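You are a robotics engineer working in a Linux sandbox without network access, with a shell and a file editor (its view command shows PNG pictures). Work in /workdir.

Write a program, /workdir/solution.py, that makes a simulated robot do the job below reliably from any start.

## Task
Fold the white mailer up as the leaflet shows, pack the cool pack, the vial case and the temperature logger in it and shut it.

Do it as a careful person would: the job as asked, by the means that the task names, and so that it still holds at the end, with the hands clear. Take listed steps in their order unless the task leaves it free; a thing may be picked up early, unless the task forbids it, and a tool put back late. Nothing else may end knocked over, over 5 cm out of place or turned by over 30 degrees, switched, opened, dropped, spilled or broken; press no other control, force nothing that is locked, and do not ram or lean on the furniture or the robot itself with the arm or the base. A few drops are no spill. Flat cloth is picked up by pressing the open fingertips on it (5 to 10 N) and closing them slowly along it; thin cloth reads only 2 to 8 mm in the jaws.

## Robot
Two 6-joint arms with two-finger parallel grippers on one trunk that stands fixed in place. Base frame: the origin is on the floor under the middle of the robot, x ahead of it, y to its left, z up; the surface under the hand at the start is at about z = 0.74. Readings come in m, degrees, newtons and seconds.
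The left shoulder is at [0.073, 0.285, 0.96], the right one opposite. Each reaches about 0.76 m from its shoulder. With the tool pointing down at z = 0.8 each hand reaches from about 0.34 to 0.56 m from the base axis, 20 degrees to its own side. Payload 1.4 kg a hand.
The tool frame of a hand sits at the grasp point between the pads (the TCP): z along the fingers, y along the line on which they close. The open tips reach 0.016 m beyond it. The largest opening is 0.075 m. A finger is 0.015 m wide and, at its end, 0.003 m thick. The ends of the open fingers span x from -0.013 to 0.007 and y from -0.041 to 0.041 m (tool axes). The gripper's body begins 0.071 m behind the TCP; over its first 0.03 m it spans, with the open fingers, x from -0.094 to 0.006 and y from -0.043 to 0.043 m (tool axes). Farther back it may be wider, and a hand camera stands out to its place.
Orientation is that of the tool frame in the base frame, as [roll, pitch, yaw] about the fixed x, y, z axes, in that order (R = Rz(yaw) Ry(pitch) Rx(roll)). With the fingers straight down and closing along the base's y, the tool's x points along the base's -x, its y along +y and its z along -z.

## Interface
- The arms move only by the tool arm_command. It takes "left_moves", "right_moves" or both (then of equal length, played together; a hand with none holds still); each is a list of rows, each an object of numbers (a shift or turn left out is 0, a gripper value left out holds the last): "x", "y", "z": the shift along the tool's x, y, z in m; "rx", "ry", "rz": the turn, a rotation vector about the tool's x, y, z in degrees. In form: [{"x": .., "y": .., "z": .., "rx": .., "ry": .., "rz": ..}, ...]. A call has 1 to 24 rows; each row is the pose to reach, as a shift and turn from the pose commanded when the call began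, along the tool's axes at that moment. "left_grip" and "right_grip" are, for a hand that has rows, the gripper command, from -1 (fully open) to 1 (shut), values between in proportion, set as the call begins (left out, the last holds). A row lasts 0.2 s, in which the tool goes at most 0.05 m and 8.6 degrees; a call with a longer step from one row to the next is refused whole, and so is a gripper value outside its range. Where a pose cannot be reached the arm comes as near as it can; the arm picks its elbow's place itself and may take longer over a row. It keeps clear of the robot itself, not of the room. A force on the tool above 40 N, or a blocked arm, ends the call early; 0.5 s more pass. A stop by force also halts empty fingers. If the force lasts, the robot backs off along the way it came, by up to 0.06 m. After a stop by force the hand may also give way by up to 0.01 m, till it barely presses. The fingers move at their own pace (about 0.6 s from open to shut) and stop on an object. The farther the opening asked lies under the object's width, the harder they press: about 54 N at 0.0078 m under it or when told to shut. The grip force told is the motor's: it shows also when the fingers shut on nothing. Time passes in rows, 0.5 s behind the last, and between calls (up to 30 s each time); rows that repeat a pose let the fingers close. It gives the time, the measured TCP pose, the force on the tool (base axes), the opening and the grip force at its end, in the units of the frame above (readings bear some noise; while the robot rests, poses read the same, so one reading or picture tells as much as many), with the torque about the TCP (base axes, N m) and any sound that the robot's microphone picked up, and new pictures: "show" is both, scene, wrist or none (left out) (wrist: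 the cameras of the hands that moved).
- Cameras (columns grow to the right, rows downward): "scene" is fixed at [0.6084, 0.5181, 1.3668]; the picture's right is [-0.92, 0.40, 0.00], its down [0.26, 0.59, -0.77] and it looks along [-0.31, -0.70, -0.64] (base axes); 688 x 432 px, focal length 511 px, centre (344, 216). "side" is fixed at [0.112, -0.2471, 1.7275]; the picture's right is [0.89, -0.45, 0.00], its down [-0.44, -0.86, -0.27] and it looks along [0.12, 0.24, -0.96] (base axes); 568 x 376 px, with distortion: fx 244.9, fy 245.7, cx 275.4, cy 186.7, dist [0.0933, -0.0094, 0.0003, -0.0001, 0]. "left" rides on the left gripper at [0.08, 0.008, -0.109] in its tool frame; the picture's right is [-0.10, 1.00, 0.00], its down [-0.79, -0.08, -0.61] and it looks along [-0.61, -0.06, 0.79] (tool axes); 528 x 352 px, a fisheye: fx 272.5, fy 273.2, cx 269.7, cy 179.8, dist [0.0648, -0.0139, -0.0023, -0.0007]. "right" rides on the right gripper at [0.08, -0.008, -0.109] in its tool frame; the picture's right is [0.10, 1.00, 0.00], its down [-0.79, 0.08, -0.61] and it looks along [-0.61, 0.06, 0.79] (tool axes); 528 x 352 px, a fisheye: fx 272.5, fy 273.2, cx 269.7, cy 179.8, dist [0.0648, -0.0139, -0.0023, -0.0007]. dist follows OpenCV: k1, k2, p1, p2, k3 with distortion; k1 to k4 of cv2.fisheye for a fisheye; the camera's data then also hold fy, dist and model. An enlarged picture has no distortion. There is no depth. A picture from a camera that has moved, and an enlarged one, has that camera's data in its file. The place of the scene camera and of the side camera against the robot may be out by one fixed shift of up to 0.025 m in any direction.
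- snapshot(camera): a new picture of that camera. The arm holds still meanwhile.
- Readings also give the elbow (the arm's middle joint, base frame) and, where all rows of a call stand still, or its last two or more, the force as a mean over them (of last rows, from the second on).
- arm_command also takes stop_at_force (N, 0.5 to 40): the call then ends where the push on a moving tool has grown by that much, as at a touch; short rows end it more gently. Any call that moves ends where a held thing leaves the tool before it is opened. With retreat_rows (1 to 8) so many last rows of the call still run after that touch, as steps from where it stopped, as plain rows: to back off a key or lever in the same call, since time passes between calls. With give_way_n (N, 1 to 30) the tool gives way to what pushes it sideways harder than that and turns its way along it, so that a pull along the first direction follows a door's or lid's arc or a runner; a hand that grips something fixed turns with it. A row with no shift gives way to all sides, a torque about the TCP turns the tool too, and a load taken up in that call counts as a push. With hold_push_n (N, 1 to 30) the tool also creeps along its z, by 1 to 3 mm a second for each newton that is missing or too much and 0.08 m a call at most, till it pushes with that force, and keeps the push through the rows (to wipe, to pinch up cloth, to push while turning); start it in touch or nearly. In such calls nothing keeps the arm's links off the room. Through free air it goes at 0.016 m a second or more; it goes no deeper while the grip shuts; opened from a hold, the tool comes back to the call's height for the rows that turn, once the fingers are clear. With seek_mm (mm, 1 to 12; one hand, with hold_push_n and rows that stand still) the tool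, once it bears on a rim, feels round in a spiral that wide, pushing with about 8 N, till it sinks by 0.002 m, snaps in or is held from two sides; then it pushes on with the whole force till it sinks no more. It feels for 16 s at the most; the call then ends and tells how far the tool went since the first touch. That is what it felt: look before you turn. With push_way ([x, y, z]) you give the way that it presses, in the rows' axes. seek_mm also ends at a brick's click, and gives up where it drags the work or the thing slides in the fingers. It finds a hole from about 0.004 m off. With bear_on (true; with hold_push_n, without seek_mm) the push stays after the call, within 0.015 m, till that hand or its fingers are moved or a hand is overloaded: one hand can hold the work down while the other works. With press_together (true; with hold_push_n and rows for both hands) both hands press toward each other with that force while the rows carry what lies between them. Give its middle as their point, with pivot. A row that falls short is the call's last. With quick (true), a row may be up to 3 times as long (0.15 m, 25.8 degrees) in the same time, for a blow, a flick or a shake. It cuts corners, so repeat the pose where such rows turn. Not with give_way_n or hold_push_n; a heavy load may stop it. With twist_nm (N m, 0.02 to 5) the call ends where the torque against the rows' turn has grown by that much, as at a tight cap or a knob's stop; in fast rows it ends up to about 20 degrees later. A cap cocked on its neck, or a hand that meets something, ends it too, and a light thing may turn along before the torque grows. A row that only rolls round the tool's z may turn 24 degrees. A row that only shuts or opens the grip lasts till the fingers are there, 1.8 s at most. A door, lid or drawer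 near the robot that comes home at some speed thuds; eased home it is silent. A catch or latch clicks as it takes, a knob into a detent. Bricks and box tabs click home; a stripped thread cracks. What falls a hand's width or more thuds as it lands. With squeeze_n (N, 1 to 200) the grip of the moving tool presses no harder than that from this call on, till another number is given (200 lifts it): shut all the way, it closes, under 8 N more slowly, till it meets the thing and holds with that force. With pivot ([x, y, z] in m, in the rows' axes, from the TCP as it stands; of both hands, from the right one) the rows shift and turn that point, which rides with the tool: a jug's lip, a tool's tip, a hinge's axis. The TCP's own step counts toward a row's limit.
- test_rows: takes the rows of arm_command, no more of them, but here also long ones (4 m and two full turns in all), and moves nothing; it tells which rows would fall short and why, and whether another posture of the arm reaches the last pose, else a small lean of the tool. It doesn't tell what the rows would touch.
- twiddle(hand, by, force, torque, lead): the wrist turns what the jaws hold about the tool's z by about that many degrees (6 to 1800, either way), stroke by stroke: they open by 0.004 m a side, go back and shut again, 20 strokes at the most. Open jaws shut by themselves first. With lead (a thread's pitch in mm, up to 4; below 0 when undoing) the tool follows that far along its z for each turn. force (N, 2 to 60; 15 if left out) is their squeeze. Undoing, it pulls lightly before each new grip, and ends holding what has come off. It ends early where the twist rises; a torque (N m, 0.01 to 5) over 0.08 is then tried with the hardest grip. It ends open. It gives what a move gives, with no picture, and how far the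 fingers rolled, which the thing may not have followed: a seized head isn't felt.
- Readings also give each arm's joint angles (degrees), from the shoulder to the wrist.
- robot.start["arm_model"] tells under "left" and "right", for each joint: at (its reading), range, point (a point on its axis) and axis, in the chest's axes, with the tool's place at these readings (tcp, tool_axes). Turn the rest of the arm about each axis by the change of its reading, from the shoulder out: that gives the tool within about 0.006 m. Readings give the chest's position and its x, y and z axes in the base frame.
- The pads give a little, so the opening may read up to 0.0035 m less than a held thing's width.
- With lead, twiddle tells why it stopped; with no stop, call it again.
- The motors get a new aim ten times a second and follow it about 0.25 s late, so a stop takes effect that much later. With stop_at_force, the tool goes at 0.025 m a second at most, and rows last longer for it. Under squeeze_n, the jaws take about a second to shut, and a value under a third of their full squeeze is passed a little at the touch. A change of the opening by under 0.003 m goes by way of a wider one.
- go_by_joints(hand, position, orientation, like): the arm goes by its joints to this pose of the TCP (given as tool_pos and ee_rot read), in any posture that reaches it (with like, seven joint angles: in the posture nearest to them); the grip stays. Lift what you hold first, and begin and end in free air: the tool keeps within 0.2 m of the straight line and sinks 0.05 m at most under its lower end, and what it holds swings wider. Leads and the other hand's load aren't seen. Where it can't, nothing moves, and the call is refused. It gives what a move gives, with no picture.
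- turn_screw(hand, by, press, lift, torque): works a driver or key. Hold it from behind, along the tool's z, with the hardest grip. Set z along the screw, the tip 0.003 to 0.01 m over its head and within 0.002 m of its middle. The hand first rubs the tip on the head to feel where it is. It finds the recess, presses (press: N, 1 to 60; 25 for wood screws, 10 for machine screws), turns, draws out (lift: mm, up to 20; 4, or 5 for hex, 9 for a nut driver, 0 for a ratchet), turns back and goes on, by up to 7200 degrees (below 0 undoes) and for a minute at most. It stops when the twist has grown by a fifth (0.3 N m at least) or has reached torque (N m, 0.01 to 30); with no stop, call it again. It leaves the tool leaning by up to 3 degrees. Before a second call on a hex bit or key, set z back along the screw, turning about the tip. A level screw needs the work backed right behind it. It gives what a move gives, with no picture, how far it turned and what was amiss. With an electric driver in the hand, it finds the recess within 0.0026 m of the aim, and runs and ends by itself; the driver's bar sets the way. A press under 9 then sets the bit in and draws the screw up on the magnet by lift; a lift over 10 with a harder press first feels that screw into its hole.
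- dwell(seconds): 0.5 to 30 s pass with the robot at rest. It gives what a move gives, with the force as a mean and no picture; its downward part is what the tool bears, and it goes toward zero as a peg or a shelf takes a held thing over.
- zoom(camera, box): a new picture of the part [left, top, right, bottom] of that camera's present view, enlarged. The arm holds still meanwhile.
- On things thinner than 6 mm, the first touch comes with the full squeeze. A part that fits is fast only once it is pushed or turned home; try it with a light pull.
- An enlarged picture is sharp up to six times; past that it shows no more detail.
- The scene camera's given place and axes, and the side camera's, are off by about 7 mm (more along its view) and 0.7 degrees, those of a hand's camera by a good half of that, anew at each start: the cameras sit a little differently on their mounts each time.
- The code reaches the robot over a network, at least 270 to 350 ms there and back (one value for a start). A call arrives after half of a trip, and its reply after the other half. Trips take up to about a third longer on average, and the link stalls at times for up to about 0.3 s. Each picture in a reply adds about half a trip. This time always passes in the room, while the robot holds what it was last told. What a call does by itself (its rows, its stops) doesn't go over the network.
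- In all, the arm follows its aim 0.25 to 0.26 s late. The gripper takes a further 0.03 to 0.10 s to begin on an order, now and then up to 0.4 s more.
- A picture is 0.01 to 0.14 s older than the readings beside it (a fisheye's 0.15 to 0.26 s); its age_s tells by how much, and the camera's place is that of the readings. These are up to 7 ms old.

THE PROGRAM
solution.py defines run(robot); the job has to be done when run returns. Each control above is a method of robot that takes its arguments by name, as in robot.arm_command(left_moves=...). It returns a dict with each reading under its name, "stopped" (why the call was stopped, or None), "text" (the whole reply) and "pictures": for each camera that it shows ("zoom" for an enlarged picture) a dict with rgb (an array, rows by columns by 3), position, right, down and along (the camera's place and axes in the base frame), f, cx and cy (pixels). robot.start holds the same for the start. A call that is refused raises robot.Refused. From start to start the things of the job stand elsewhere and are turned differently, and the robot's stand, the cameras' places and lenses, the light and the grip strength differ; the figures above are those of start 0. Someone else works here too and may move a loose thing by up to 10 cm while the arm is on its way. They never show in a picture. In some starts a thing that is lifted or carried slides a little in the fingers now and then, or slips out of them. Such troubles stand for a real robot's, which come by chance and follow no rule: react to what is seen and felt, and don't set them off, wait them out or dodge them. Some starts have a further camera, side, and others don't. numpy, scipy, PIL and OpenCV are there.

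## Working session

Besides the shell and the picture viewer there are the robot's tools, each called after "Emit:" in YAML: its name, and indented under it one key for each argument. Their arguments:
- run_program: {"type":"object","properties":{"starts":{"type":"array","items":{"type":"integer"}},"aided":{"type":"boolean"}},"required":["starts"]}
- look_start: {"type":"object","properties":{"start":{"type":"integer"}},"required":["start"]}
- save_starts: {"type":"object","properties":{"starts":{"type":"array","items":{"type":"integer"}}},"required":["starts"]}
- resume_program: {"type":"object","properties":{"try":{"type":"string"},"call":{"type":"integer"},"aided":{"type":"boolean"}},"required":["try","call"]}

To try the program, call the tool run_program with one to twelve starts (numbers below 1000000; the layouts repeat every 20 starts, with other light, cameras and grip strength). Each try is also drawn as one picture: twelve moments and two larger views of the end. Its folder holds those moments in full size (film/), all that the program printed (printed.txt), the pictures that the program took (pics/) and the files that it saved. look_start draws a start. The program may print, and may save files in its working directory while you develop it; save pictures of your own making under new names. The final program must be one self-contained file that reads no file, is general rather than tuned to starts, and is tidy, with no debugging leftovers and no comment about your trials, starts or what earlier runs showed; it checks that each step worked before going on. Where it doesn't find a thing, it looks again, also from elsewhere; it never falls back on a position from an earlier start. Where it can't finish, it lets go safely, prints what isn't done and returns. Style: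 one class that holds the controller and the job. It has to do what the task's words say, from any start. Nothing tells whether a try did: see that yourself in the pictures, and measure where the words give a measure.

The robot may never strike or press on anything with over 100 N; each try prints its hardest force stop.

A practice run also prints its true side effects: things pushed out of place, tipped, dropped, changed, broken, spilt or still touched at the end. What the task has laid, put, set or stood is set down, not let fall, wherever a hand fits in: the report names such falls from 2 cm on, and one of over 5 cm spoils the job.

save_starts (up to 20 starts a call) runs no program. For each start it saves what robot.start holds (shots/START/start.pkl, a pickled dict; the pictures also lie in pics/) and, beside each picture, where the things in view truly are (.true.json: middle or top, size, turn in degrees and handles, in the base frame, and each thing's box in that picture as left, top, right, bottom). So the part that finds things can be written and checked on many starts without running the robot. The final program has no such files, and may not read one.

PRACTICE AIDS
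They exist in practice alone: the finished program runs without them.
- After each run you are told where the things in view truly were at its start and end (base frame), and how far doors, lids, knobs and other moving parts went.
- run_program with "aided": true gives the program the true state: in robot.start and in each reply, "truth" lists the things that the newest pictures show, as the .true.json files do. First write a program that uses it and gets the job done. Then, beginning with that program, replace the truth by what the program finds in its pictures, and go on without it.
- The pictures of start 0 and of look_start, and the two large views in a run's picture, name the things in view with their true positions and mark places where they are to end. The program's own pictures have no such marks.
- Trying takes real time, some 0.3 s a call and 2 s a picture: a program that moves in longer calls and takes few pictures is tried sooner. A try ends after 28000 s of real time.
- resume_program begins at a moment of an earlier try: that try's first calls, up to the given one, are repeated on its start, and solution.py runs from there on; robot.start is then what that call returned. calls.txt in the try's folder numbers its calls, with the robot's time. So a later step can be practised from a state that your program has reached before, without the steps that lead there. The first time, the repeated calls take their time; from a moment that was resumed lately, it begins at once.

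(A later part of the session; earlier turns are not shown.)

```bash
cd /workdir; ls; cat solution.py; cat exp2.py
```

```text
__pycache__
body.py
cal9.pkl
calib.py
cam.py
dev.py
exp1.py
exp2.py
fake.py
gapinfo.py
geo.py
job.py
kin.py
kpfit.py
last.sh
look.py
mail.py
model.py
pics
poses.json
q1.py
q2.py
q3.py
rect.py
runs
shots
solution.py
start0
t1.py
t2.py
t3.py
t4.py
t5.py
t6.py
t7.py
t8.py
t9.py
top.py
v
x9.pkl
import sys; sys.path.insert(0,'/workdir')
from exp2 import *
def run(robot):
    d=J2(robot)
    d.go(left=d.W('left',(0,250,150),(0,0,-1),(-1,1,0)),right=d.W('right',(0,250,150),(0,0,-1),(-1,0,0)),left_grip=1,right_grip=1)
    d.see('a')
    d.pry1('right',(-25,152.4,0),(0,1,0),64,(-1,0,0),'Ri',N=10,P=22,roll=40,rows=4); d.home('right')
    d.pry1('left',(-25,159,0),(0,1,0),57.5,(-1,0,0),'Li',N=10,P=22,roll=38,rows=4); d.home('left')
    d.save()
from job import *
UP=np.array([0,0,1.])
def tilt(front=0,out=0): return np.array([np.tan(np.radians(front)),-np.tan(np.radians(out)),-1])
class J2(Job):
    def hold(d,h,u,v,w=75,f=(0,0,-20),out=25,front=0,bias=0,hi=60):
        z,x=tilt(front,out),(0,1,0)
        def W(ww,f=(0,0,0)):
            G=d.W(h,(u,v,ww),z,x,f); d.at[h]=d.at[h]+np.array([0,bias*np.sign(G[0][0,1]),0]); return G
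        d.mv(h,W(hi),w=w); d.mv(h,W(12),W(4),W(4,f),hold=1); d.show('hold',[h])
    def pry(d,h,o,e,L,x,N=12,top=45,rows=2,P=3,ft=2,pitch=(0,0,0),key=None,lat=(0,0,0)):
        o,e=np.array(o,float),np.array(e,float); z=-UP+pitch
        W=lambda r,w,f=(0,0,0): d.W(h,o+e*(r+3)+UP*w,z,x,f)
        d.mv(h,W(L+12,50),w=0); d.to(h,W(L+7,8)[0])
        d.mv(h,W(L+5,1,-P*UP),hold=1); a=d.where(h)
        d.mv(h,W(L,1,-N/2*e-P*UP),W(L,0.5,-N*e-P*UP+lat),step=0.015,hold=1); b=d.where(h)
        def E(a):
            c,n=cs(a); return W(L*c,0.5+L*n,(-N*c-ft*n)*e+(-N*n+ft*c)*UP+lat)
        d.mv(h,*[E(a) for a in np.linspace(0,top,rows+1)[1:]],step=0.05,turn=8.5); c=d.where(h); d.angles(); mid=d.ang.get(key)
        d.mv(h,W(L+10,55)); A=d.angles()
        d.log(d.n,key,dict(N=N,rows=rows),'down',a,'push',b,'lift',c,'mid',mid,'rest',d.ang.get(key),'|',A)
    def arc(d,h,o,e,L,z,x,slope,M,dep=12,along=0,lead=0):
        """function a -> waypoint of the closed fingertips pushing a flap round"""
        o,e=np.array(o,float),np.array(e,float); D=lambda a: e*cs(a)[0]+UP*cs(a)[1]
        R=ori(z,x)
        def W(a,k=1,dep=dep,off=0,dv=0):
            n=D(a+90); p=o+UP*1.5+L*D(a)-dep*D(max(a,slope))-(1.5+off)*n
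            p=p-n*(3*abs(R[:,1]@n)+6.5*abs(R[:,0]@n)); p[2]=max(p[2],3*abs(R[2,1])+6.5*abs(R[2,0])); p[1]+=dv
            return d.W(h,p,z,x,k*((M/(L-dep)*1000+lead)*n-(along if a<slope else 0)*D(a)))
        return W
    def pry1(d,h,o,e,L,x,key,P=22,N=11,roll=24,PB=4,rows=3,gap=4,pitch=0,wo=75):
        o,e=np.array(o,float),np.array(e,float); m=np.array([1,SG[h],1])
        def W(r,w,t,f=0,pb=0,wd=75):
            c,n=cs(t); G=d.W(h,o+e*r+UP*(w+6.5*cs(pitch)[1]),(-UP*c+e*n)*cs(pitch)[0]-np.array(x)*cs(pitch)[1],x,-f*UP,finger=-e,w=wd)
            if f: d.at[h]=d.at[h]*[1,1-2*pb/f,1]
            return G
        r=L+gap-75
        d.mv(h,W(r,45,-2.3),w=75,squeeze_n=200); d.to(h,W(r,12,-2.3)[0])
        d.mv(h,W(r,4,-2.3),W(r,3,-2.3,P,PB),hold=1); a=d.where(h)
        d.mv(h,W(r+1,3,-2.3,P,PB,wd=73),w=0,squeeze_n=N,hold=3); w0=d.r[h+'_gripper_width']*1000; f0=np.array(d.r[h+'_wrist_force'])
        wd=max(w0,60)
        d.mv(h,*[W(L-wd,3,t,P,-2,wd=wd) for t in np.linspace(-2.3,roll,rows+1)[1:]],turn=8.5,step=0.05); w1=d.r[h+'_gripper_width']*1000; d.angles(); mid=d.ang.get(key); f1=np.array(d.r[h+'_wrist_force'])
        d.mv(h,W(L-wd,3,roll,P/2,0,wd=wd),W(L-wd,3,roll/2,3,0,wd=wd),w=75,squeeze_n=200); d.mv(h,W(r,45,0)); A=d.angles()
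        d.log(d.n,key,dict(P=P,N=N,roll=roll),'down',a,'w',round(w0,1),round(w1,1),'f',f0,f1,'mid',mid,'rest',d.ang.get(key),'|',A); d.refit()

    def lidarc(d,h,out=58):
        z,x=(0,-cs(out)[1],-cs(out)[0]),(-1,0,0); R=ori(z,x)
        def W(a,v,r=118,f=0,off=0,push=0):
            c,n_=cs(a); n=np.array([-n_,0,c]); p=np.array([51.5+r*c,v,1.5+r*n_])-n*(1.5+off+3*abs(R[:,1]@n)+6.5*abs(R[:,0]@n))
            p[2]=max(p[2],3*abs(R[2,1]))
            return d.W(h,p,z,x,f*n+[0,-push,0])
        return W
    def shovel(d,h,out=64):
        def W(a,v,r=118,n=0,f=0,push=0):
            c,n_=cs(a)
            return d.W(h,(51.5+r*c-n*n_,v,n*c+r*n_),(0,-cs(out)[1],-cs(out)[0]),(-c,0,-n_),(-f*n_,-push,f*c),finger=(n_,0,-c),w=75)
        return W
    def drag(d,h,u,v,du,dv=0,w=75,out=44):
        d.hold(h,u,v,w=w,f=(0,0,-7),out=out)
        z,x=tilt(0,out),(0,1,0); n=np.hypot(du,dv)
        d.mv(h,d.W(h,(u,v,4),z,x,(3*du/n,3*dv/n,-7)),d.W(h,(u+du,v+dv,4),z,x,(3*du/n,3*dv/n,-7)),step=0.01); d.show('drag',[h]); d.lift(h,40); d.F=d.F@T([du/1000,dv*SG[h]/1000,0],np.eye(3)); d.refit()
    def see(d,name):
        A={}
        for c in ('side','scene'):
            r=d.robot.snapshot(camera=c); d.n+=1; d.angles(r); A.update(d.ang)
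        d.log(d.n,'SEE',name,' '.join(f'{k}={v}' for k,v in sorted(A.items()) if k=='pos' or abs(v)>0.5))
    def raise_lid(d):
        d.pry1('right',(170,82.3,0),(0,1,0),50.2,(-1,0,0),'Rw',N=9,P=20,pitch=22,roll=22)
        W=d.shovel('right')
        d.mv('right',W(0,150,n=40),w=75)
        d.hold('left',-25,60,w=40,out=42)
        d.to('right',W(0,142,n=10)[0]); d.mv('right',W(0,140,n=2.7,f=-1),hold=1)
        d.mv('right',W(0,115,n=2.7,f=-0.5,push=1.5),W(0,85,n=3.5,push=2.5),W(0,66,n=4,push=4),W(15,66,f=2,push=1),step=0.009); d.show('15')
        d.mv('right',*[W(a,66,f=2.5) for a in (30,45,60,75,90,100)],step=0.02); d.show('102')
        d.mv('right',*[W(a,66) for a in (90,75,60,44)],W(44,160)); d.show('out')
    def home(d,h,w=None):
        d.mv(h,d.W(h,(-70,250,150),(0,0,-1),(-1,1,0)),w=w)
    def soft(d,h,n):
        M,P,A,_=d.arm[h].K.chain(d.qn[h]); c=M[:3,:3]@d.at[h]/1000+M[:3,3]; t=np.cross(A,c-P)@(d.F[:3,:3]@n)
        return (t*t/KP*(1+FLEX)).sum()*1000
    def fold(d,h,o,e,k,R,rad,a0,a1,F,Fmax=lambda a:12,step=16,along=lambda a:0,tol=2,name='',floor=True):
        """o crease point, e flat direction, k raised direction; R(a)->(z,x); rad(a) radius of the tip"""
        o,e,k=[np.array(v,float) for v in (o,e,k)]; D=lambda a: e*cs(a)[0]+k*cs(a)[1]; m=np.array([1,SG[h],1])
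        def off(a):
            Q=ori(*R(a)); n=D(a+90); return 1.5+3*abs(Q[:,1]@n)+6.5*abs(Q[:,0]@n)
        def W(a,f):
            p=o+rad(a)*D(a)-off(a)*D(a+90); Q=ori(*R(a)); p[2]=max(p[2],3*abs(Q[2,1])+6.5*abs(Q[2,0]))
            return d.W(h,p,*R(a),f*D(a+90)-(along(a) if f else 0)*D(a))
        a=a0; mid=(a0+a1)/2
        for it in range(20):
            b=min(a+step,a1); d.mv(h,W(b,F),step=0.012,hold=1)
            p=d.where(h)*m-o; r=np.hypot(p@e,p@k); a=(np.degrees(np.arctan2(p@k,p@e))-mid+180)%360-180+mid; a+=np.degrees(np.arcsin(min(1,off(a)/r)))
            d.angles(); d.log(d.n,name,f'to {b:.0f} F {F:.1f} -> a {a:.1f} r {r:.1f} side {p@np.cross(e,k):.1f}',np.array(d.r[h+'_wrist_force']),name,d.ang.get(name),d.ang.get('pos'))
            if a>a1-tol or (b==a1 and F>=Fmax(a)): break
            F=float(np.clip(F+(2.5 if b==a1 else 0.8)*np.radians(b-a)*r/max(d.soft(h,D(a+90)*m),1.2),0.5,Fmax(a)))
        return W
    def fold2(d,h,o,e,k,L,R,rad,a0,a1,F,Fmax=lambda a:12,step=16,tol=2,name='',top=1e9,gain=0.8,slide=99,along=lambda a:0,**kw):
        o,e,k=[np.array(v,float) for v in (o,e,k)]; D=lambda a: e*cs(a)[0]+k*cs(a)[1]; m=np.array([1,SG[h],1])
        def off(a,r):
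            Q=ori(*R(a)); X=FING@Q.T; ok=(X@D(a)+r<=max(L,r+1))&(X[:,2]+o[2]<=top)
            return 1.5+(X[ok]@D(a+90)).max()
        def W(a,f,r=None,gap=0):
            r=rad(a) if r is None else r
            p=o+r*D(a)-(off(a,r)+gap)*D(a+90); p[2]=max(p[2],-(FING@ori(*R(a))[2]).min())
            return d.W(h,p,*R(a),f*D(a+90)-(along(a) if f else 0)*D(a))
        def run():
            a=a0; mid=(a0+a1)/2; r=rad(a0); f=F
            for it in range(25):
                b=min(a+step,a1); d.mv(h,W(b,f,np.clip(rad(b),r-slide,r+slide)),step=0.012,hold=1)
                p=d.where(h)*m-o; rr=np.hypot(p@e,p@k); a=t=(np.degrees(np.arctan2(p@k,p@e))-mid+180)%360-180+mid
                for _ in range(3): r=rr*cs(a-t)[0]; a=t+np.degrees(np.arcsin(min(0.9,off(min(a,b),r)/rr)))
                d.angles(); d.log(d.n,name,f'to {b:.0f} F {f:.1f} -> a {a:.1f} r {r:.1f} side {p@np.cross(e,k):.1f}',np.array(d.r[h+'_wrist_force']),name,d.ang.get(name),d.ang.get('pos'))
                if a>a1-tol or (b==a1 and f>=Fmax(a)): break
                f=float(np.clip(f+(2*gain if b==a1 else gain)*np.radians(b-a)*rr/max(d.soft(h,D(a+90)*m),1.2),0,Fmax(a)))
        return W,run
def _fing():
    P=[]
    for dd in np.arange(0,70,2.):
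        th=np.interp(dd,[0,28,68],[3,7,24])
        for x in np.linspace(np.interp(dd,[0,50,60,70],[-8,-53,-70,-95]),5,12): P+=[(x+1,th,-dd),(x+1,-th,-dd)]
    return np.array(P)
FING=_fing()
def SW(d,h,v,w,t,p,wd,f=(0,0),u=-4):
    """inner finger's pad edge at (v,w); t outward tilt, p pitch to the front"""
    z=np.array([cs(p)[1],-cs(t)[1]*cs(p)[0],-cs(t)[0]*cs(p)[0]]); k=6*cs(p)[1]
    return d.W(h,(u,v+k*cs(t)[1],w+k*cs(t)[0]),z,(-1,0,0),(0,f[0],f[1]),finger=(0,-1,0),w=wd)
def inner(phi,r):
    c,n=cs(phi); p=np.array([93.4,60.5])+6.6*np.array(cs(45+phi/2))+r*np.array([c,n]); N=np.array([-n,c])
    return p-1.5*N,N
def boxhold(d,g,v=35,f=18):
    d.mv(g,d.W(g,(-30,150,150),tilt(18,30),(0,1,0)),w=0); d.hold(g,18,v,w=0,out=30,front=18,hi=100,f=(0,0,-f))
I=np.interp
def ears(d,h):
    g=OTHER[h]; S=h[0].upper(); boxhold(d,g,v=45)
    W,go=d.fold2(h,(51.5,90,18),(0,1,0),(-1,0,0),48,lambda a:(tilt(I(a,[30,100],[-4,18]),54),(-1,0.1,0)),lambda a:37,-25,102,1.2,Fmax=lambda a:4,name=S+'be',top=48,step=35,tol=5)
    d.mv(h,d.W(h,(60,230,100),tilt(0,54),(-1,0.1,0)),d.W(h,(95,170,30),tilt(-4,54),(-1,0.1,0)),W(-45,0,gap=8),w=0)
    go()
    d.mv(h,*[W(a,0) for a in (80,55,30)],d.W(h,(25,175,45),tilt(10,50),(-1,0.1,0)))
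    W,go=d.fold2(h,(51.5,90,22),(0,1,0),(-1,0,0),48,lambda a:(tilt(I(a,[30,90],[22,30]),I(a,[40,110],[45,32])),(0,1,0)),lambda a:37,40,168,1.0,Fmax=lambda a:4,name=S+'be',top=48,step=35,tol=3)
    d.mv(h,d.W(h,(15,200,60),tilt(22,45),(0,1,0)),d.W(h,(45,155,28),tilt(22,45),(0,1,0)),W(15,0,gap=3))
    go()
    d.mv(h,*[W(a,0) for a in (140,115,90,70)]); d.lift(h,55)
    W,go=d.fold2(h,(-51.5,90,16),(0,1,0),(1,0,0),48,lambda a:(tilt(I(a,[40,120],[18,0]),I(a,[0,60],[32,40])),(0,1,0)),lambda a:38,-40,164,1.2,Fmax=lambda a:4,name=S+'fe',top=48,step=35,tol=3)
    d.mv(h,d.W(h,(-100,125,85),tilt(18,32),(0,1,0)),W(-55,0,gap=5))
    go()
    d.mv(h,*[W(a,0) for a in (140,115,90,70)]); d.lift(h,65); d.home(h); d.show('done',[]); d.lift(g,110); d.home(g); d.refit()
def front(d,top=155):
    d.pry1('right',(-51.5,30,0),(-1,0,0),59,(0,1,0),'F',roll=22)
    z=tilt(33,18)
    d.mv('right',d.W('right',(-125,28,45),z,(0,1,0)),w=0)
    d.hold('left',27,45,w=28,out=42,f=(-2,0,-26),bias=-10)
    d.mv('right',d.W('right',(-120,28,4),z,(0,1,0)),hold=1)
    d.mv('right',d.W('right',(-108,28,4),z,(0,1,0),(2,0,-0.5)),step=0.01,hold=1)
    W,go=d.fold2('right',(-51.5,28,1.5),(-1,0,0),(0,0,1),59,lambda a:(z,(0,1,0)),lambda a:I(a,[45,80],[57,47]),8,top,4.5,Fmax=lambda a:I(a,[130,140],[8,26]),along=lambda a:I(a,[20,50],[1.5,0]),name='F',slide=4,step=20); go()
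    d.mv('right',*[W(a,0) for a in (145,130,110,90,70)],d.W('right',(-100,80,110),z,(0,1,0))); d.show('off',[]); d.home('right')
    d.lift('left'); d.home('left'); d.refit()
def back(d,top=160):
    d.hold('left',-5,148,w=75,out=44)
    W=d.lidarc('right')
    d.mv('right',d.W('right',(100,260,110),tilt(0,58),(-1,0,0)),W(28,180,r=105),w=0); d.mv('right',W(28,60,r=105))
    W=d.fold('right',(51.5,55,1.5),(1,0,0),(0,0,1),lambda a:(tilt(0,I(a,[105,135],[58,20])),(-1,0,0)),lambda a:I(a,[45,90,105,130],[105,80,66,45]),32,top,2,Fmax=lambda a:I(a,[130,140],[7,26]),name='B',tol=1.5,step=20)
    d.mv('right',*[W(a,0) for a in (145,130,110,90,70)]); d.mv('right',d.lidarc('right')(70,190,r=90),d.W('right',(20,260,130),tilt(0,45),(-1,0,0))); d.show('off',[]); d.home('right')
    d.mv('left',d.aim('left'),d.W('left',(-5,190,70),tilt(0,44),(0,1,0))); d.home('left'); d.refit()
def side(d,h,r0=18,pics=False):
    g=OTHER[h]; S=h[0].upper()
    def sh(n):
        d.angles(); d.log(d.n,n,d.where(h),diff(d.aim(h),d.now(h))[:3],np.array(d.r[h+'_wrist_force']),'w',round(d.r[h+'_gripper_width']*1000,1),*[f'{k}={d.ang.get(k)}' for k in ('F','B',S+'o',S+'t',S+'i','pos')],*[f'{k}:{v}' for k,v in d.r.items() if 'sound' in k or 'hear' in k])
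    pic=lambda n: d.pic(n,(0,90*SG[h],40),100)
    boxhold(d,g)
    d.mv(h,SW(d,h,250,80,58,12,0),SW(d,h,235,6,58,12,0),w=0); d.mv(h,SW(d,h,208,3,58,12,0),step=0.012)
    P=lambda a,R,t,p,wd=0,f=1: SW(d,h,93.4+R*cs(a)[0],1.5+R*cs(a)[1],t,p,wd,(-f*cs(a)[1],f*cs(a)[0]))
    d.mv(h,P(12,108,58,12),P(30,102,52,18),P(40,100,46,22),step=0.02)
    d.mv(h,P(55,96,44,25,64),w=64,hold=2)
    d.mv(h,P(70,90,42,28,64),P(88,82,42,28,64,2),step=0.02); sh('90')
    for phi,r,t,wd,f in ((125,r0,42,64,4),(150,r0,42,64,4.5),(172,r0+2,40,64,4.5),(180,38,38,61,2.5),(195,40,32,54,2.5),(215,40,24,44,2.5),(235,40,15,33,2),(252,40,7,22,1),(266,40,0,12,0)):
        p,N=inner(phi,r); p=p-N*3*max(0,cs(phi+t-90)[0])
        d.mv(h,SW(d,h,*p,t,28,wd,f*N-[3*(phi>175),0]),w=wd,step=0.012,hold=1,squeeze_n=25); sh(str(phi))
    d.mv(h,SW(d,h,85.3,20,0,28,9.6,(-3,0)),w=0,hold=5); sh('pinch')
    if d.r[h+'_gripper_width']>0.011: d.mv(h,SW(d,h,85.3,20,0,28,9.6,(-3,-6)),w=0,hold=5,squeeze_n=200); sh('hard')
    d.mv(h,SW(d,h,85.3,20,0,28,9.6,(0,0)),w=max(25,d.r[h+'_gripper_width']*1000+15),hold=2,squeeze_n=200); sh('open'); d.lift(h,70); d.home(h); d.lift(g,100); d.home(g); d.refit()
```

```bash
cd /workdir; cat dev.py job.py mail.py; cat last.sh
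```

```text
import numpy as np, cv2, pickle, json, sys
from calib import *
import body, gapinfo
np.set_printoptions(precision=1,suppress=True,linewidth=200)
H=('left','right')
TIP=np.array([-1,0,16.])
SHORT={'front wall':'F','back wall':'B','lid':'lid','tuck flap':'tuck'}
for s_ in ('left','right'):
    for n,k in (('front ear','fe'),('back ear','be'),('outer wall','o'),('wall top','t'),('inner wall','i'),('lid wing','w')): SHORT[s_+' '+n]=s_[0].upper()+k
KP=np.array([80,80,80,10,10,10.])
FLEX=np.array([.03,.03,.03,.13,.13,.13])
class Dev:
    def __init__(s,robot,start=9,state=None):
        s.robot=robot; s.r=robot.start; s.out=open('log.txt','w'); s.n=0; s.ims=[]
        st=pickle.load(open(f'/workdir/shots/{start}/start.pkl','rb')); s.sc=st['pictures']['scene']
        X=pickle.load(open(f'/workdir/x{start}.pkl','rb'))
        s.arm={h:Arm(st['arm_model'][h],h) for h in H}
        for h in H: s.arm[h].x=X[h]
        s.q={h:joints(s.r,h) for h in H}
        x,y,a=json.load(open('/workdir/poses.json'))[str(start)]
        s.F=T([x,y,0.74],rz(np.degrees(a))); s.sc=moved(s.sc,fit_cam(s.sc,(x,y,a))[0])
        s.ang={}; s.w={h:s.r[h+'_gripper_width']*1000 for h in H}
        s.f={h:np.zeros(3) for h in H}; s.at={h:TIP for h in H}; s.qn=dict(s.q); s.data=[]
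        s.states={}; s.lim=6; s.watch=('F','B','lid','tuck','Lw','Rw','table')
        if state: s.n=state[1]; s.q,s.qn,s.f,s.at,s.F,s.w=pickle.load(open(f'/workdir/runs/{state[0]}/state.pkl','rb'))[s.n]; s.r=dict(s.r,truth=s.r.get('truth',[]))
    def log(s,*a): print(*a,file=s.out,flush=True); s.keep()
    def keep(s): s.states[s.n]=pickle.loads(pickle.dumps((s.q,s.qn,s.f,s.at,s.F,s.w)))
    def P(s,p,R,at=TIP):
        R=s.F[:3,:3]@R
        return T(s.F[:3,:3]@np.array(p)/1000+s.F[:3,3]-R@np.array(at)/1000,R)
    def aim(s,h): return s.arm[h].true(s.qn[h])
    def load(s,h,q,f):
        M,P,A,_=s.arm[h].K.chain(q+s.arm[h].x[:6]); c=M[:3,:3]@s.at[h]/1000+M[:3,3]
        return np.cross(A,c-P)@(s.F[:3,:3]@f)/KP*(1+FLEX)
    def now(s,h): q=joints(s.r,h); return s.arm[h].true(q-FLEX*(s.q[h]-q))
    def where(s,h,at=None):
        if at is None: at=s.at[h]
        M=np.linalg.inv(s.F)@s.now(h); return M[:3,3]*1000+M[:3,:3]@at
    def go(s,step=0.03,turn=7,hold=0,**kw):
        tg={h:kw.pop(h) for h in H if h in kw}
        tg={h:(v if isinstance(v,list) else [v]) for h,v in tg.items()}
        tg={h:[(g if isinstance(g,tuple) else (g,(0,0,0))) for g in v] for h,v in tg.items()}
        path={h:[] for h in tg}; cur={h:(s.aim(h),s.f[h]) for h in tg}
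        for k in range(max(map(len,tg.values()))):
            nx={h:v[min(k,len(v)-1)] for h,v in tg.items()}
            nx={h:(g,np.array(f,float)) for h,(g,f) in nx.items()}
            n=1
            for h in tg:
                d=diff(cur[h][0],nx[h][0]); df=np.linalg.norm(cur[h][1]-nx[h][1])
                n=max(n,int(np.ceil((np.linalg.norm(d[:3])+4*df)/1000/step)),int(np.ceil((np.linalg.norm(d[3:])+1.3*df)/turn)))
            for h in tg: path[h]+=[(interp(cur[h][0],nx[h][0],(i+1)/n),cur[h][1]+(nx[h][1]-cur[h][1])*(i+1)/n) for i in range(n)]
            cur=nx
        Q={}; QN={}
        for h in tg:
            path[h]+=[cur[h]]*hold; q=s.qn[h]; Q[h]=[]; QN[h]=[]; a=s.arm[h]
            for G,f in path[h]:
                q,e=a.solve(G,q); qc=q+s.load(h,q,f)
                if e>1e-3 or np.any(qc<a.K.lim[:,0]) or np.any(qc>a.K.lim[:,1]):
                    s.log('LIMIT',h,np.degrees(qc),e); qc=np.clip(qc,a.K.lim[:,0]+0.01,a.K.lim[:,1]-0.01); q=np.clip(q,a.K.lim[:,0]-0.2,a.K.lim[:,1]+0.2)
                Q[h].append(qc); QN[h].append(q)
        N=len(Q[h])
        for k in H:
            if k+'_grip' in kw: s.w[k]=(1-kw[k+'_grip'])*37.5
        g,i=min((body.gap(*[body.arm_spheres(s.arm[k].K,Q[k][i] if k in Q else s.q[k],k,s.w[k]) for k in H]),i) for i in range(N))
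        if g<0.013: s.log('GAP',round(g*1000),i,N,*gapinfo.info(s,{k:Q[k][i] if k in Q else s.q[k] for k in H}))
        g=min(body.platform_gap(body.arm_spheres(s.arm[k].K,q,k,s.w[k])) for k in Q for q in Q[k])
        if g<0.015: s.log('PLATFORM',round(g*1000))
        if getattr(s,'model',None) and hasattr(s.robot,'K'):
            import look
            for k in QN:
                worst={}
                for q in QN[k]:
                    for n in look.near(s,k,s.model,q,lim=s.lim):
                        if n[0] in s.watch and n[1]<worst.get(n[0],(0,99))[1]: worst[n[0]]=n
                if worst: s.log('NEAR',s.n+1,k[0],*worst.values())
        for i in range(0,N,24):
            a={}
            for h in tg:
                K=s.arm[h].K; A=np.linalg.inv(K.fk(s.q[h])); a[h+'_moves']=[]
                for q in Q[h][i:i+24]:
                    D=A@K.fk(q); a[h+'_moves'].append(dict(zip(('x','y','z','rx','ry','rz'),map(float,np.r_[D[:3,3],np.degrees(rlog(D[:3,:3]))]))))
            s.r=s.robot.arm_command(**a,**kw); s.n+=1
            for h in tg:
                s.q[h]=Q[h][i:i+24][-1]; s.qn[h]=QN[h][i:i+24][-1]; s.f[h]=path[h][i:i+24][-1][1]
            for h in H: s.data.append((h,s.q[h],joints(s.r,h),s.r[h+'_wrist_force'],s.r[h+'_ft_torque']))
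            extra=[k+': '+str(v) for k,v in s.r.items() if not (k in('t','text','stopped','truth','pictures') or k.startswith(('left_','right_','chest')) or 'allow a turn' in k or 'stops so far' in k)]
            if extra: s.log('  NOTE',extra)
            if s.r['stopped'] or any('reach' in e for e in extra):
                s.log('  STOP',s.r['stopped'])
                for h in (H if s.r['stopped'] else tg): s.q[h]=s.qn[h]=joints(s.r,h); s.f[h]=np.zeros(3)
                break
        return s.r
    def to(s,h,G,n=2,**kw):
        s.go(**{h:G},hold=1,**kw)
        for _ in range(n):
            E=G@np.linalg.inv(s.now(h))
            if np.linalg.norm(diff(G,s.now(h))[:3])<0.7: break
            A=s.aim(h); A[:3,3]+=(G[:3,3]-s.now(h)[:3,3])*0.8; s.go(**{h:A},hold=1)
    def grip(s,**g):
        s.go(**{h:(s.aim(h),s.f[h]) for h in g},hold=2,**{h+'_grip':float(np.clip(1-2*w/75,-1,1)) for h,w in g.items()})
    def angles(s,r=None):
        out={}
        for t in (r or s.r).get('truth',[]):
            if 'now' in t: out[SHORT[t['name'][13:]]]=t['now']
            elif t['name']=='white mailer':
                c=np.linalg.inv(s.F)@np.r_[t['centre'],1]; out['pos']=[round(c[0]*1000),round(c[1]*1000),round(c[2]*1000),round(t['yaw']+90-np.degrees(np.arctan2(s.F[1,0],s.F[0,0]))),t['tilt']]
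        s.ang=out
        return ' '.join(f'{k}={v}' for k,v in sorted(out.items()) if k=='pos' or abs(v)>0.5)
    def refit(s):
        P=[];Q=[]; PV={'front wall':(-51.5,0),'back wall':(51.5,0),'left outer wall':(0,93.4),'right outer wall':(0,-93.4)}
        for t in s.r['truth']:
            if t['name']=='white mailer': P.append((0,0));Q.append(t['centre'][:2]); yaw=np.radians(t['yaw']+90)
            if t['name'][13:] in PV: P.append(PV[t['name'][13:]]);Q.append(t['pivot'][:2])
        if not P: return
        P=np.array(P)/1000;Q=np.array(Q); p=P-P.mean(0); q=Q-Q.mean(0)
        if len(P)>2: yaw=np.arctan2((p[:,0]*q[:,1]-p[:,1]*q[:,0]).sum(),(p*q).sum())
        R=rz(np.degrees(yaw)); s.F=T(np.r_[Q.mean(0)-R[:2,:2]@P.mean(0),0.74],R)
    def show(s,name,hands=H,at=None):
        s.log(s.n,name,'|',*[f'{h[0]} {s.where(h,at)} e{diff(s.aim(h),s.now(h))[:3]} f{np.array(s.r[h+"_wrist_force"])}' for h in hands],'|',s.angles())
    def pic(s,name,c=(30,0,30),size=130,cam='scene'):
        if cam=='scene':
            q=project(s.sc,(s.F@np.r_[np.array(c)/1000,1])[:3]); w=size; hh=size*0.628
            r=s.robot.zoom(camera='scene',box=[float(max(0,q[0]-w)),float(max(0,q[1]-hh)),float(q[0]+w),float(q[1]+hh)]); im=r['pictures']['zoom']['rgb']
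        else:
            r=s.robot.snapshot(camera=cam); im=cv2.resize(r['pictures'][cam]['rgb'],(688,432))
        s.n+=1
        im=np.clip((im[:,:,::-1]/255.)**0.8*255,0,255).astype(np.uint8).copy()
        cv2.putText(im,name,(5,25),0,0.8,(0,0,255),2); s.ims.append(im)
        s.log(s.n,'PIC',name,s.angles(r))
        s.sheet()
    def sheet(s):
        for j in range(0,len(s.ims),12):
            I=s.ims[j:j+12]; k=2 if len(I)<=4 else 3
            I=[cv2.resize(i,(1380//k,866//k),interpolation=cv2.INTER_AREA) for i in I]
            while len(I)%k: I.append(0*I[0])
            cv2.imwrite('sheet%d.jpg'%(j//12),np.vstack([np.hstack(I[i:i+k]) for i in range(0,len(I),k)]))
    def save(s): s.keep(); pickle.dump(s.states,open('state.pkl','wb')); pickle.dump(s.data,open('data.pkl','wb')); s.log('calls',s.n)
from dev import *
SG={'left':1,'right':-1}; OTHER={'left':'right','right':'left'}
def cs(a): return np.cos(np.radians(a)),np.sin(np.radians(a))
class Job(Dev):
    def W(s,h,p,z,x,f=(0,0,0),finger=None,w=None):
        """waypoint in own-side coordinates (v>0 is the hand's side); finger = direction of the finger whose pad edge is placed"""
        m=np.array([1,SG[h],1]); R=ori(m*z,m*x); w=s.w[h] if w is None else w
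        s.at[h]=np.array([-1,0 if finger is None else np.sign(R[:,1]@(m*finger))*w/2,16])
        return s.P(m*p,R,s.at[h]),m*np.array(f,float)
    def mv(s,h,*W,w=None,**kw):
        if w is not None: kw[h+'_grip']=float(np.clip(1-2*w/75,-1,1))
        return s.go(**{h:list(W)},**kw)
    def press(s,h,u,v,f=18,t=25,w=75):
        z,x=(0,-cs(t)[1],-cs(t)[0]),(0,1,0)
        s.mv(h,s.W(h,(u,v,70),z,x),w=w)
        s.mv(h,s.W(h,(u,v,12),z,x),s.W(h,(u,v,4),z,x),s.W(h,(u,v,4),z,x,(0,0,-f)),hold=1); s.show('press',[h])
    def lift(s,h,dz=70):
        G=s.aim(h); U=G.copy(); U[2,3]+=dz/1000; s.mv(h,G,U)
    def pry_wing(s,h):
        z,x=(0.1,-0.14,-1),(-1,0,0); W=lambda v,w,f=(0,0,0): s.W(h,(170,v,w),z,x,f,finger=(0,1,0),w=75)
        s.mv(h,W(142,60),w=75); s.to(h,W(140,8)[0])
        s.mv(h,W(139,1,(0,0,-2)),hold=1); s.show('down',[h])
        s.mv(h,W(132,1,(0,-2,-2)),W(132,0.5,(0,-4.5,-2)),step=0.005,hold=1); s.show('push',[h])
        E=lambda a: W(82.3+50*cs(a)[0],1+50*cs(a)[1],(0,-4.5*cs(a)[0],3-4.5*cs(a)[1]))
        s.mv(h,E(15),E(30),E(42),step=0.05,turn=8.5); s.show('lift',[h])
        s.mv(h,W(150,35)); s.show('free',[h])
    def raise_back(s,h):
        def W(a,v,r=118,n=2,f=0,push=0):
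            c,n_=cs(a)
            return s.W(h,(51.5+r*c-n*n_,v,n*c+r*n_),(0.1*c,-0.88,-0.45),(-c,0,-n_),(-f*n_,-push,f*c),finger=(n_,0,-c),w=75)
        s.mv(h,W(0,150,n=35),w=75); s.to(h,W(0,140,n=8)[0])
        s.mv(h,W(0,138,n=3,f=-1.5),hold=1); s.show('down',[h])
        s.mv(h,W(0,125,n=3,f=-1.5,push=2),W(0,112,n=4,push=2),step=0.006); s.show('in',[h])
        s.mv(h,W(8,100,f=2,push=2),W(16,90,f=2,push=1),step=0.01); s.show('in',[h]); s.pic('under',(150,-80,30),90)
        s.mv(h,*[W(a,85,f=2) for a in range(25,96,10)],hold=1); s.show('raised',[h]); s.pic('raised',(50,-50,80),130)
        s.mv(h,*[W(a,85) for a in range(85,34,-10)],W(35,165)); s.show('out',[h])
    def flatten_back(s,h,top=163):
        def W(a,v=70,r=100,f=0,n=5):
            c,n_=cs(a)
            return s.W(h,(51.5+r*c+n*n_,v,1.5-n*c+r*n_),(-0.15*n_,-0.83,-0.55),(-1,0,0),(-f*n_,0,f*c))
        s.mv(h,W(28,165),w=0,hold=3)
        s.mv(h,W(28),*[W(a,f=2) for a in np.linspace(40,top,13)],hold=2); s.show('flat',[h]); s.pic('flat',(-20,0,30),130)
        s.mv(h,*[W(a) for a in np.linspace(top,70,10)],W(70,170),hold=1); s.show('out',[h])
import numpy as np
from kin import axrot,T
def sym(h): h=np.array(h,float); return np.vstack([h,(h*[1,-1])[::-1]])
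def _panels():
    notch=[(-110+10.5*np.cos(a),10.5*np.sin(a)) for a in np.radians([15,45,70,90])]
    ear=np.array([(108.5,90),(107,113),(93,138),(59,138),(55,134.5),(55,90)])
    tuck=[(210,78),(241,78)]+[(241+22*np.sin(a),56+22*np.cos(a)) for a in np.radians([22.5,45,67.5,90])]
    P={'base':(None,None,None,sym([(-51.5,93.4),(51.5,93.4)])),
       'F':('base',(-51.5,0),(-1,0),sym(notch+[(-110,91),(-51.5,91)])),
       'B':('base',(51.5,0),(1,0),sym([(51.5,91),(110.4,91)])),
       'lid':('B',(110.4,0),(1,0),sym([(110.4,82.3),(210,82.3)])),
       'tuck':('lid',(210,0),(1,0),sym(tuck))}
    for S,s in (('L',1),('R',-1)):
        m=lambda p: np.array(p,float)*[1,s]
        P[S+'fe']=('F',(0,90*s),(0,s),m(ear*[-1,1])); P[S+'be']=('B',(0,90*s),(0,s),m(ear))
        P[S+'w']=('lid',(0,82.3*s),(0,s),m([(113.5,82.3),(114.5,90),(119,100),(127,110),(138,120),(155.5,132.5),(186.5,132.5),(204,82.3)]))
        P[S+'o']=('base',(0,93.4*s),(0,s),m([(-52.7,93.4),(-52.7,152.4),(52.7,152.4),(52.7,93.4)]))
        P[S+'t']=(S+'o',(0,152.4*s),(0,s),m([(-48.3,152.4),(-48.3,159),(48.3,159),(48.3,152.4)]))
        P[S+'i']=(S+'t',(0,159*s),(0,s),m([(-48,159),(-45.7,216.5),(-10,216.5),(-8,219.5),(8,219.5),(10,216.5),(45.7,216.5),(48,159)]))
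    return P
PAN=_panels()
def frames(ang):
    M={'base':np.eye(4)}
    for k,(par,o,e,_) in PAN.items():
        if par is None: continue
        R=axrot(np.cross([*e,0],[0,0,1]),np.radians(ang.get(k,0))); o=np.array([*o,1.5])
        M[k]=M[par]@T(o-R@o,R)
    return M
def polydist(X,poly):
    a=poly[None]; d=np.roll(poly,-1,0)[None]-a; p=X[:,None]-a
    t=np.clip((p*d).sum(2)/(d*d).sum(2),0,1); D=np.linalg.norm(p-t[...,None]*d,axis=2).min(1)
    y0=a[...,1]>X[:,None,1]; y1=(a+d)[...,1]>X[:,None,1]
    ins=((y0!=y1)&(p[...,0]<d[...,0]*p[...,1]/(d[...,1]+1e-12))).sum(1)%2==1
    return np.where(ins,0,D)
def clearance(S,ang):
    """S: spheres (mm, mailer frame) -> {panel:(gap,index)}"""
    out={}
    for k,M in frames(ang).items():
        X=(S[:,:3]-M[:3,3])@M[:3,:3]; d=np.hypot(polydist(X[:,:2],PAN[k][3]),X[:,2]-1.5)-1.5-S[:,3]
        out[k]=(d.min(),d.argmin())
    return out
#!/bin/bash
D=$(ls -d /workdir/runs/* | sort -V | tail -1); echo $D; cat $D/log.txt | cut -c1-290; for f in $D/sheet*.jpg; do cp $f /workdir/v/; done; tail -n 8 $D/printed.txt
```

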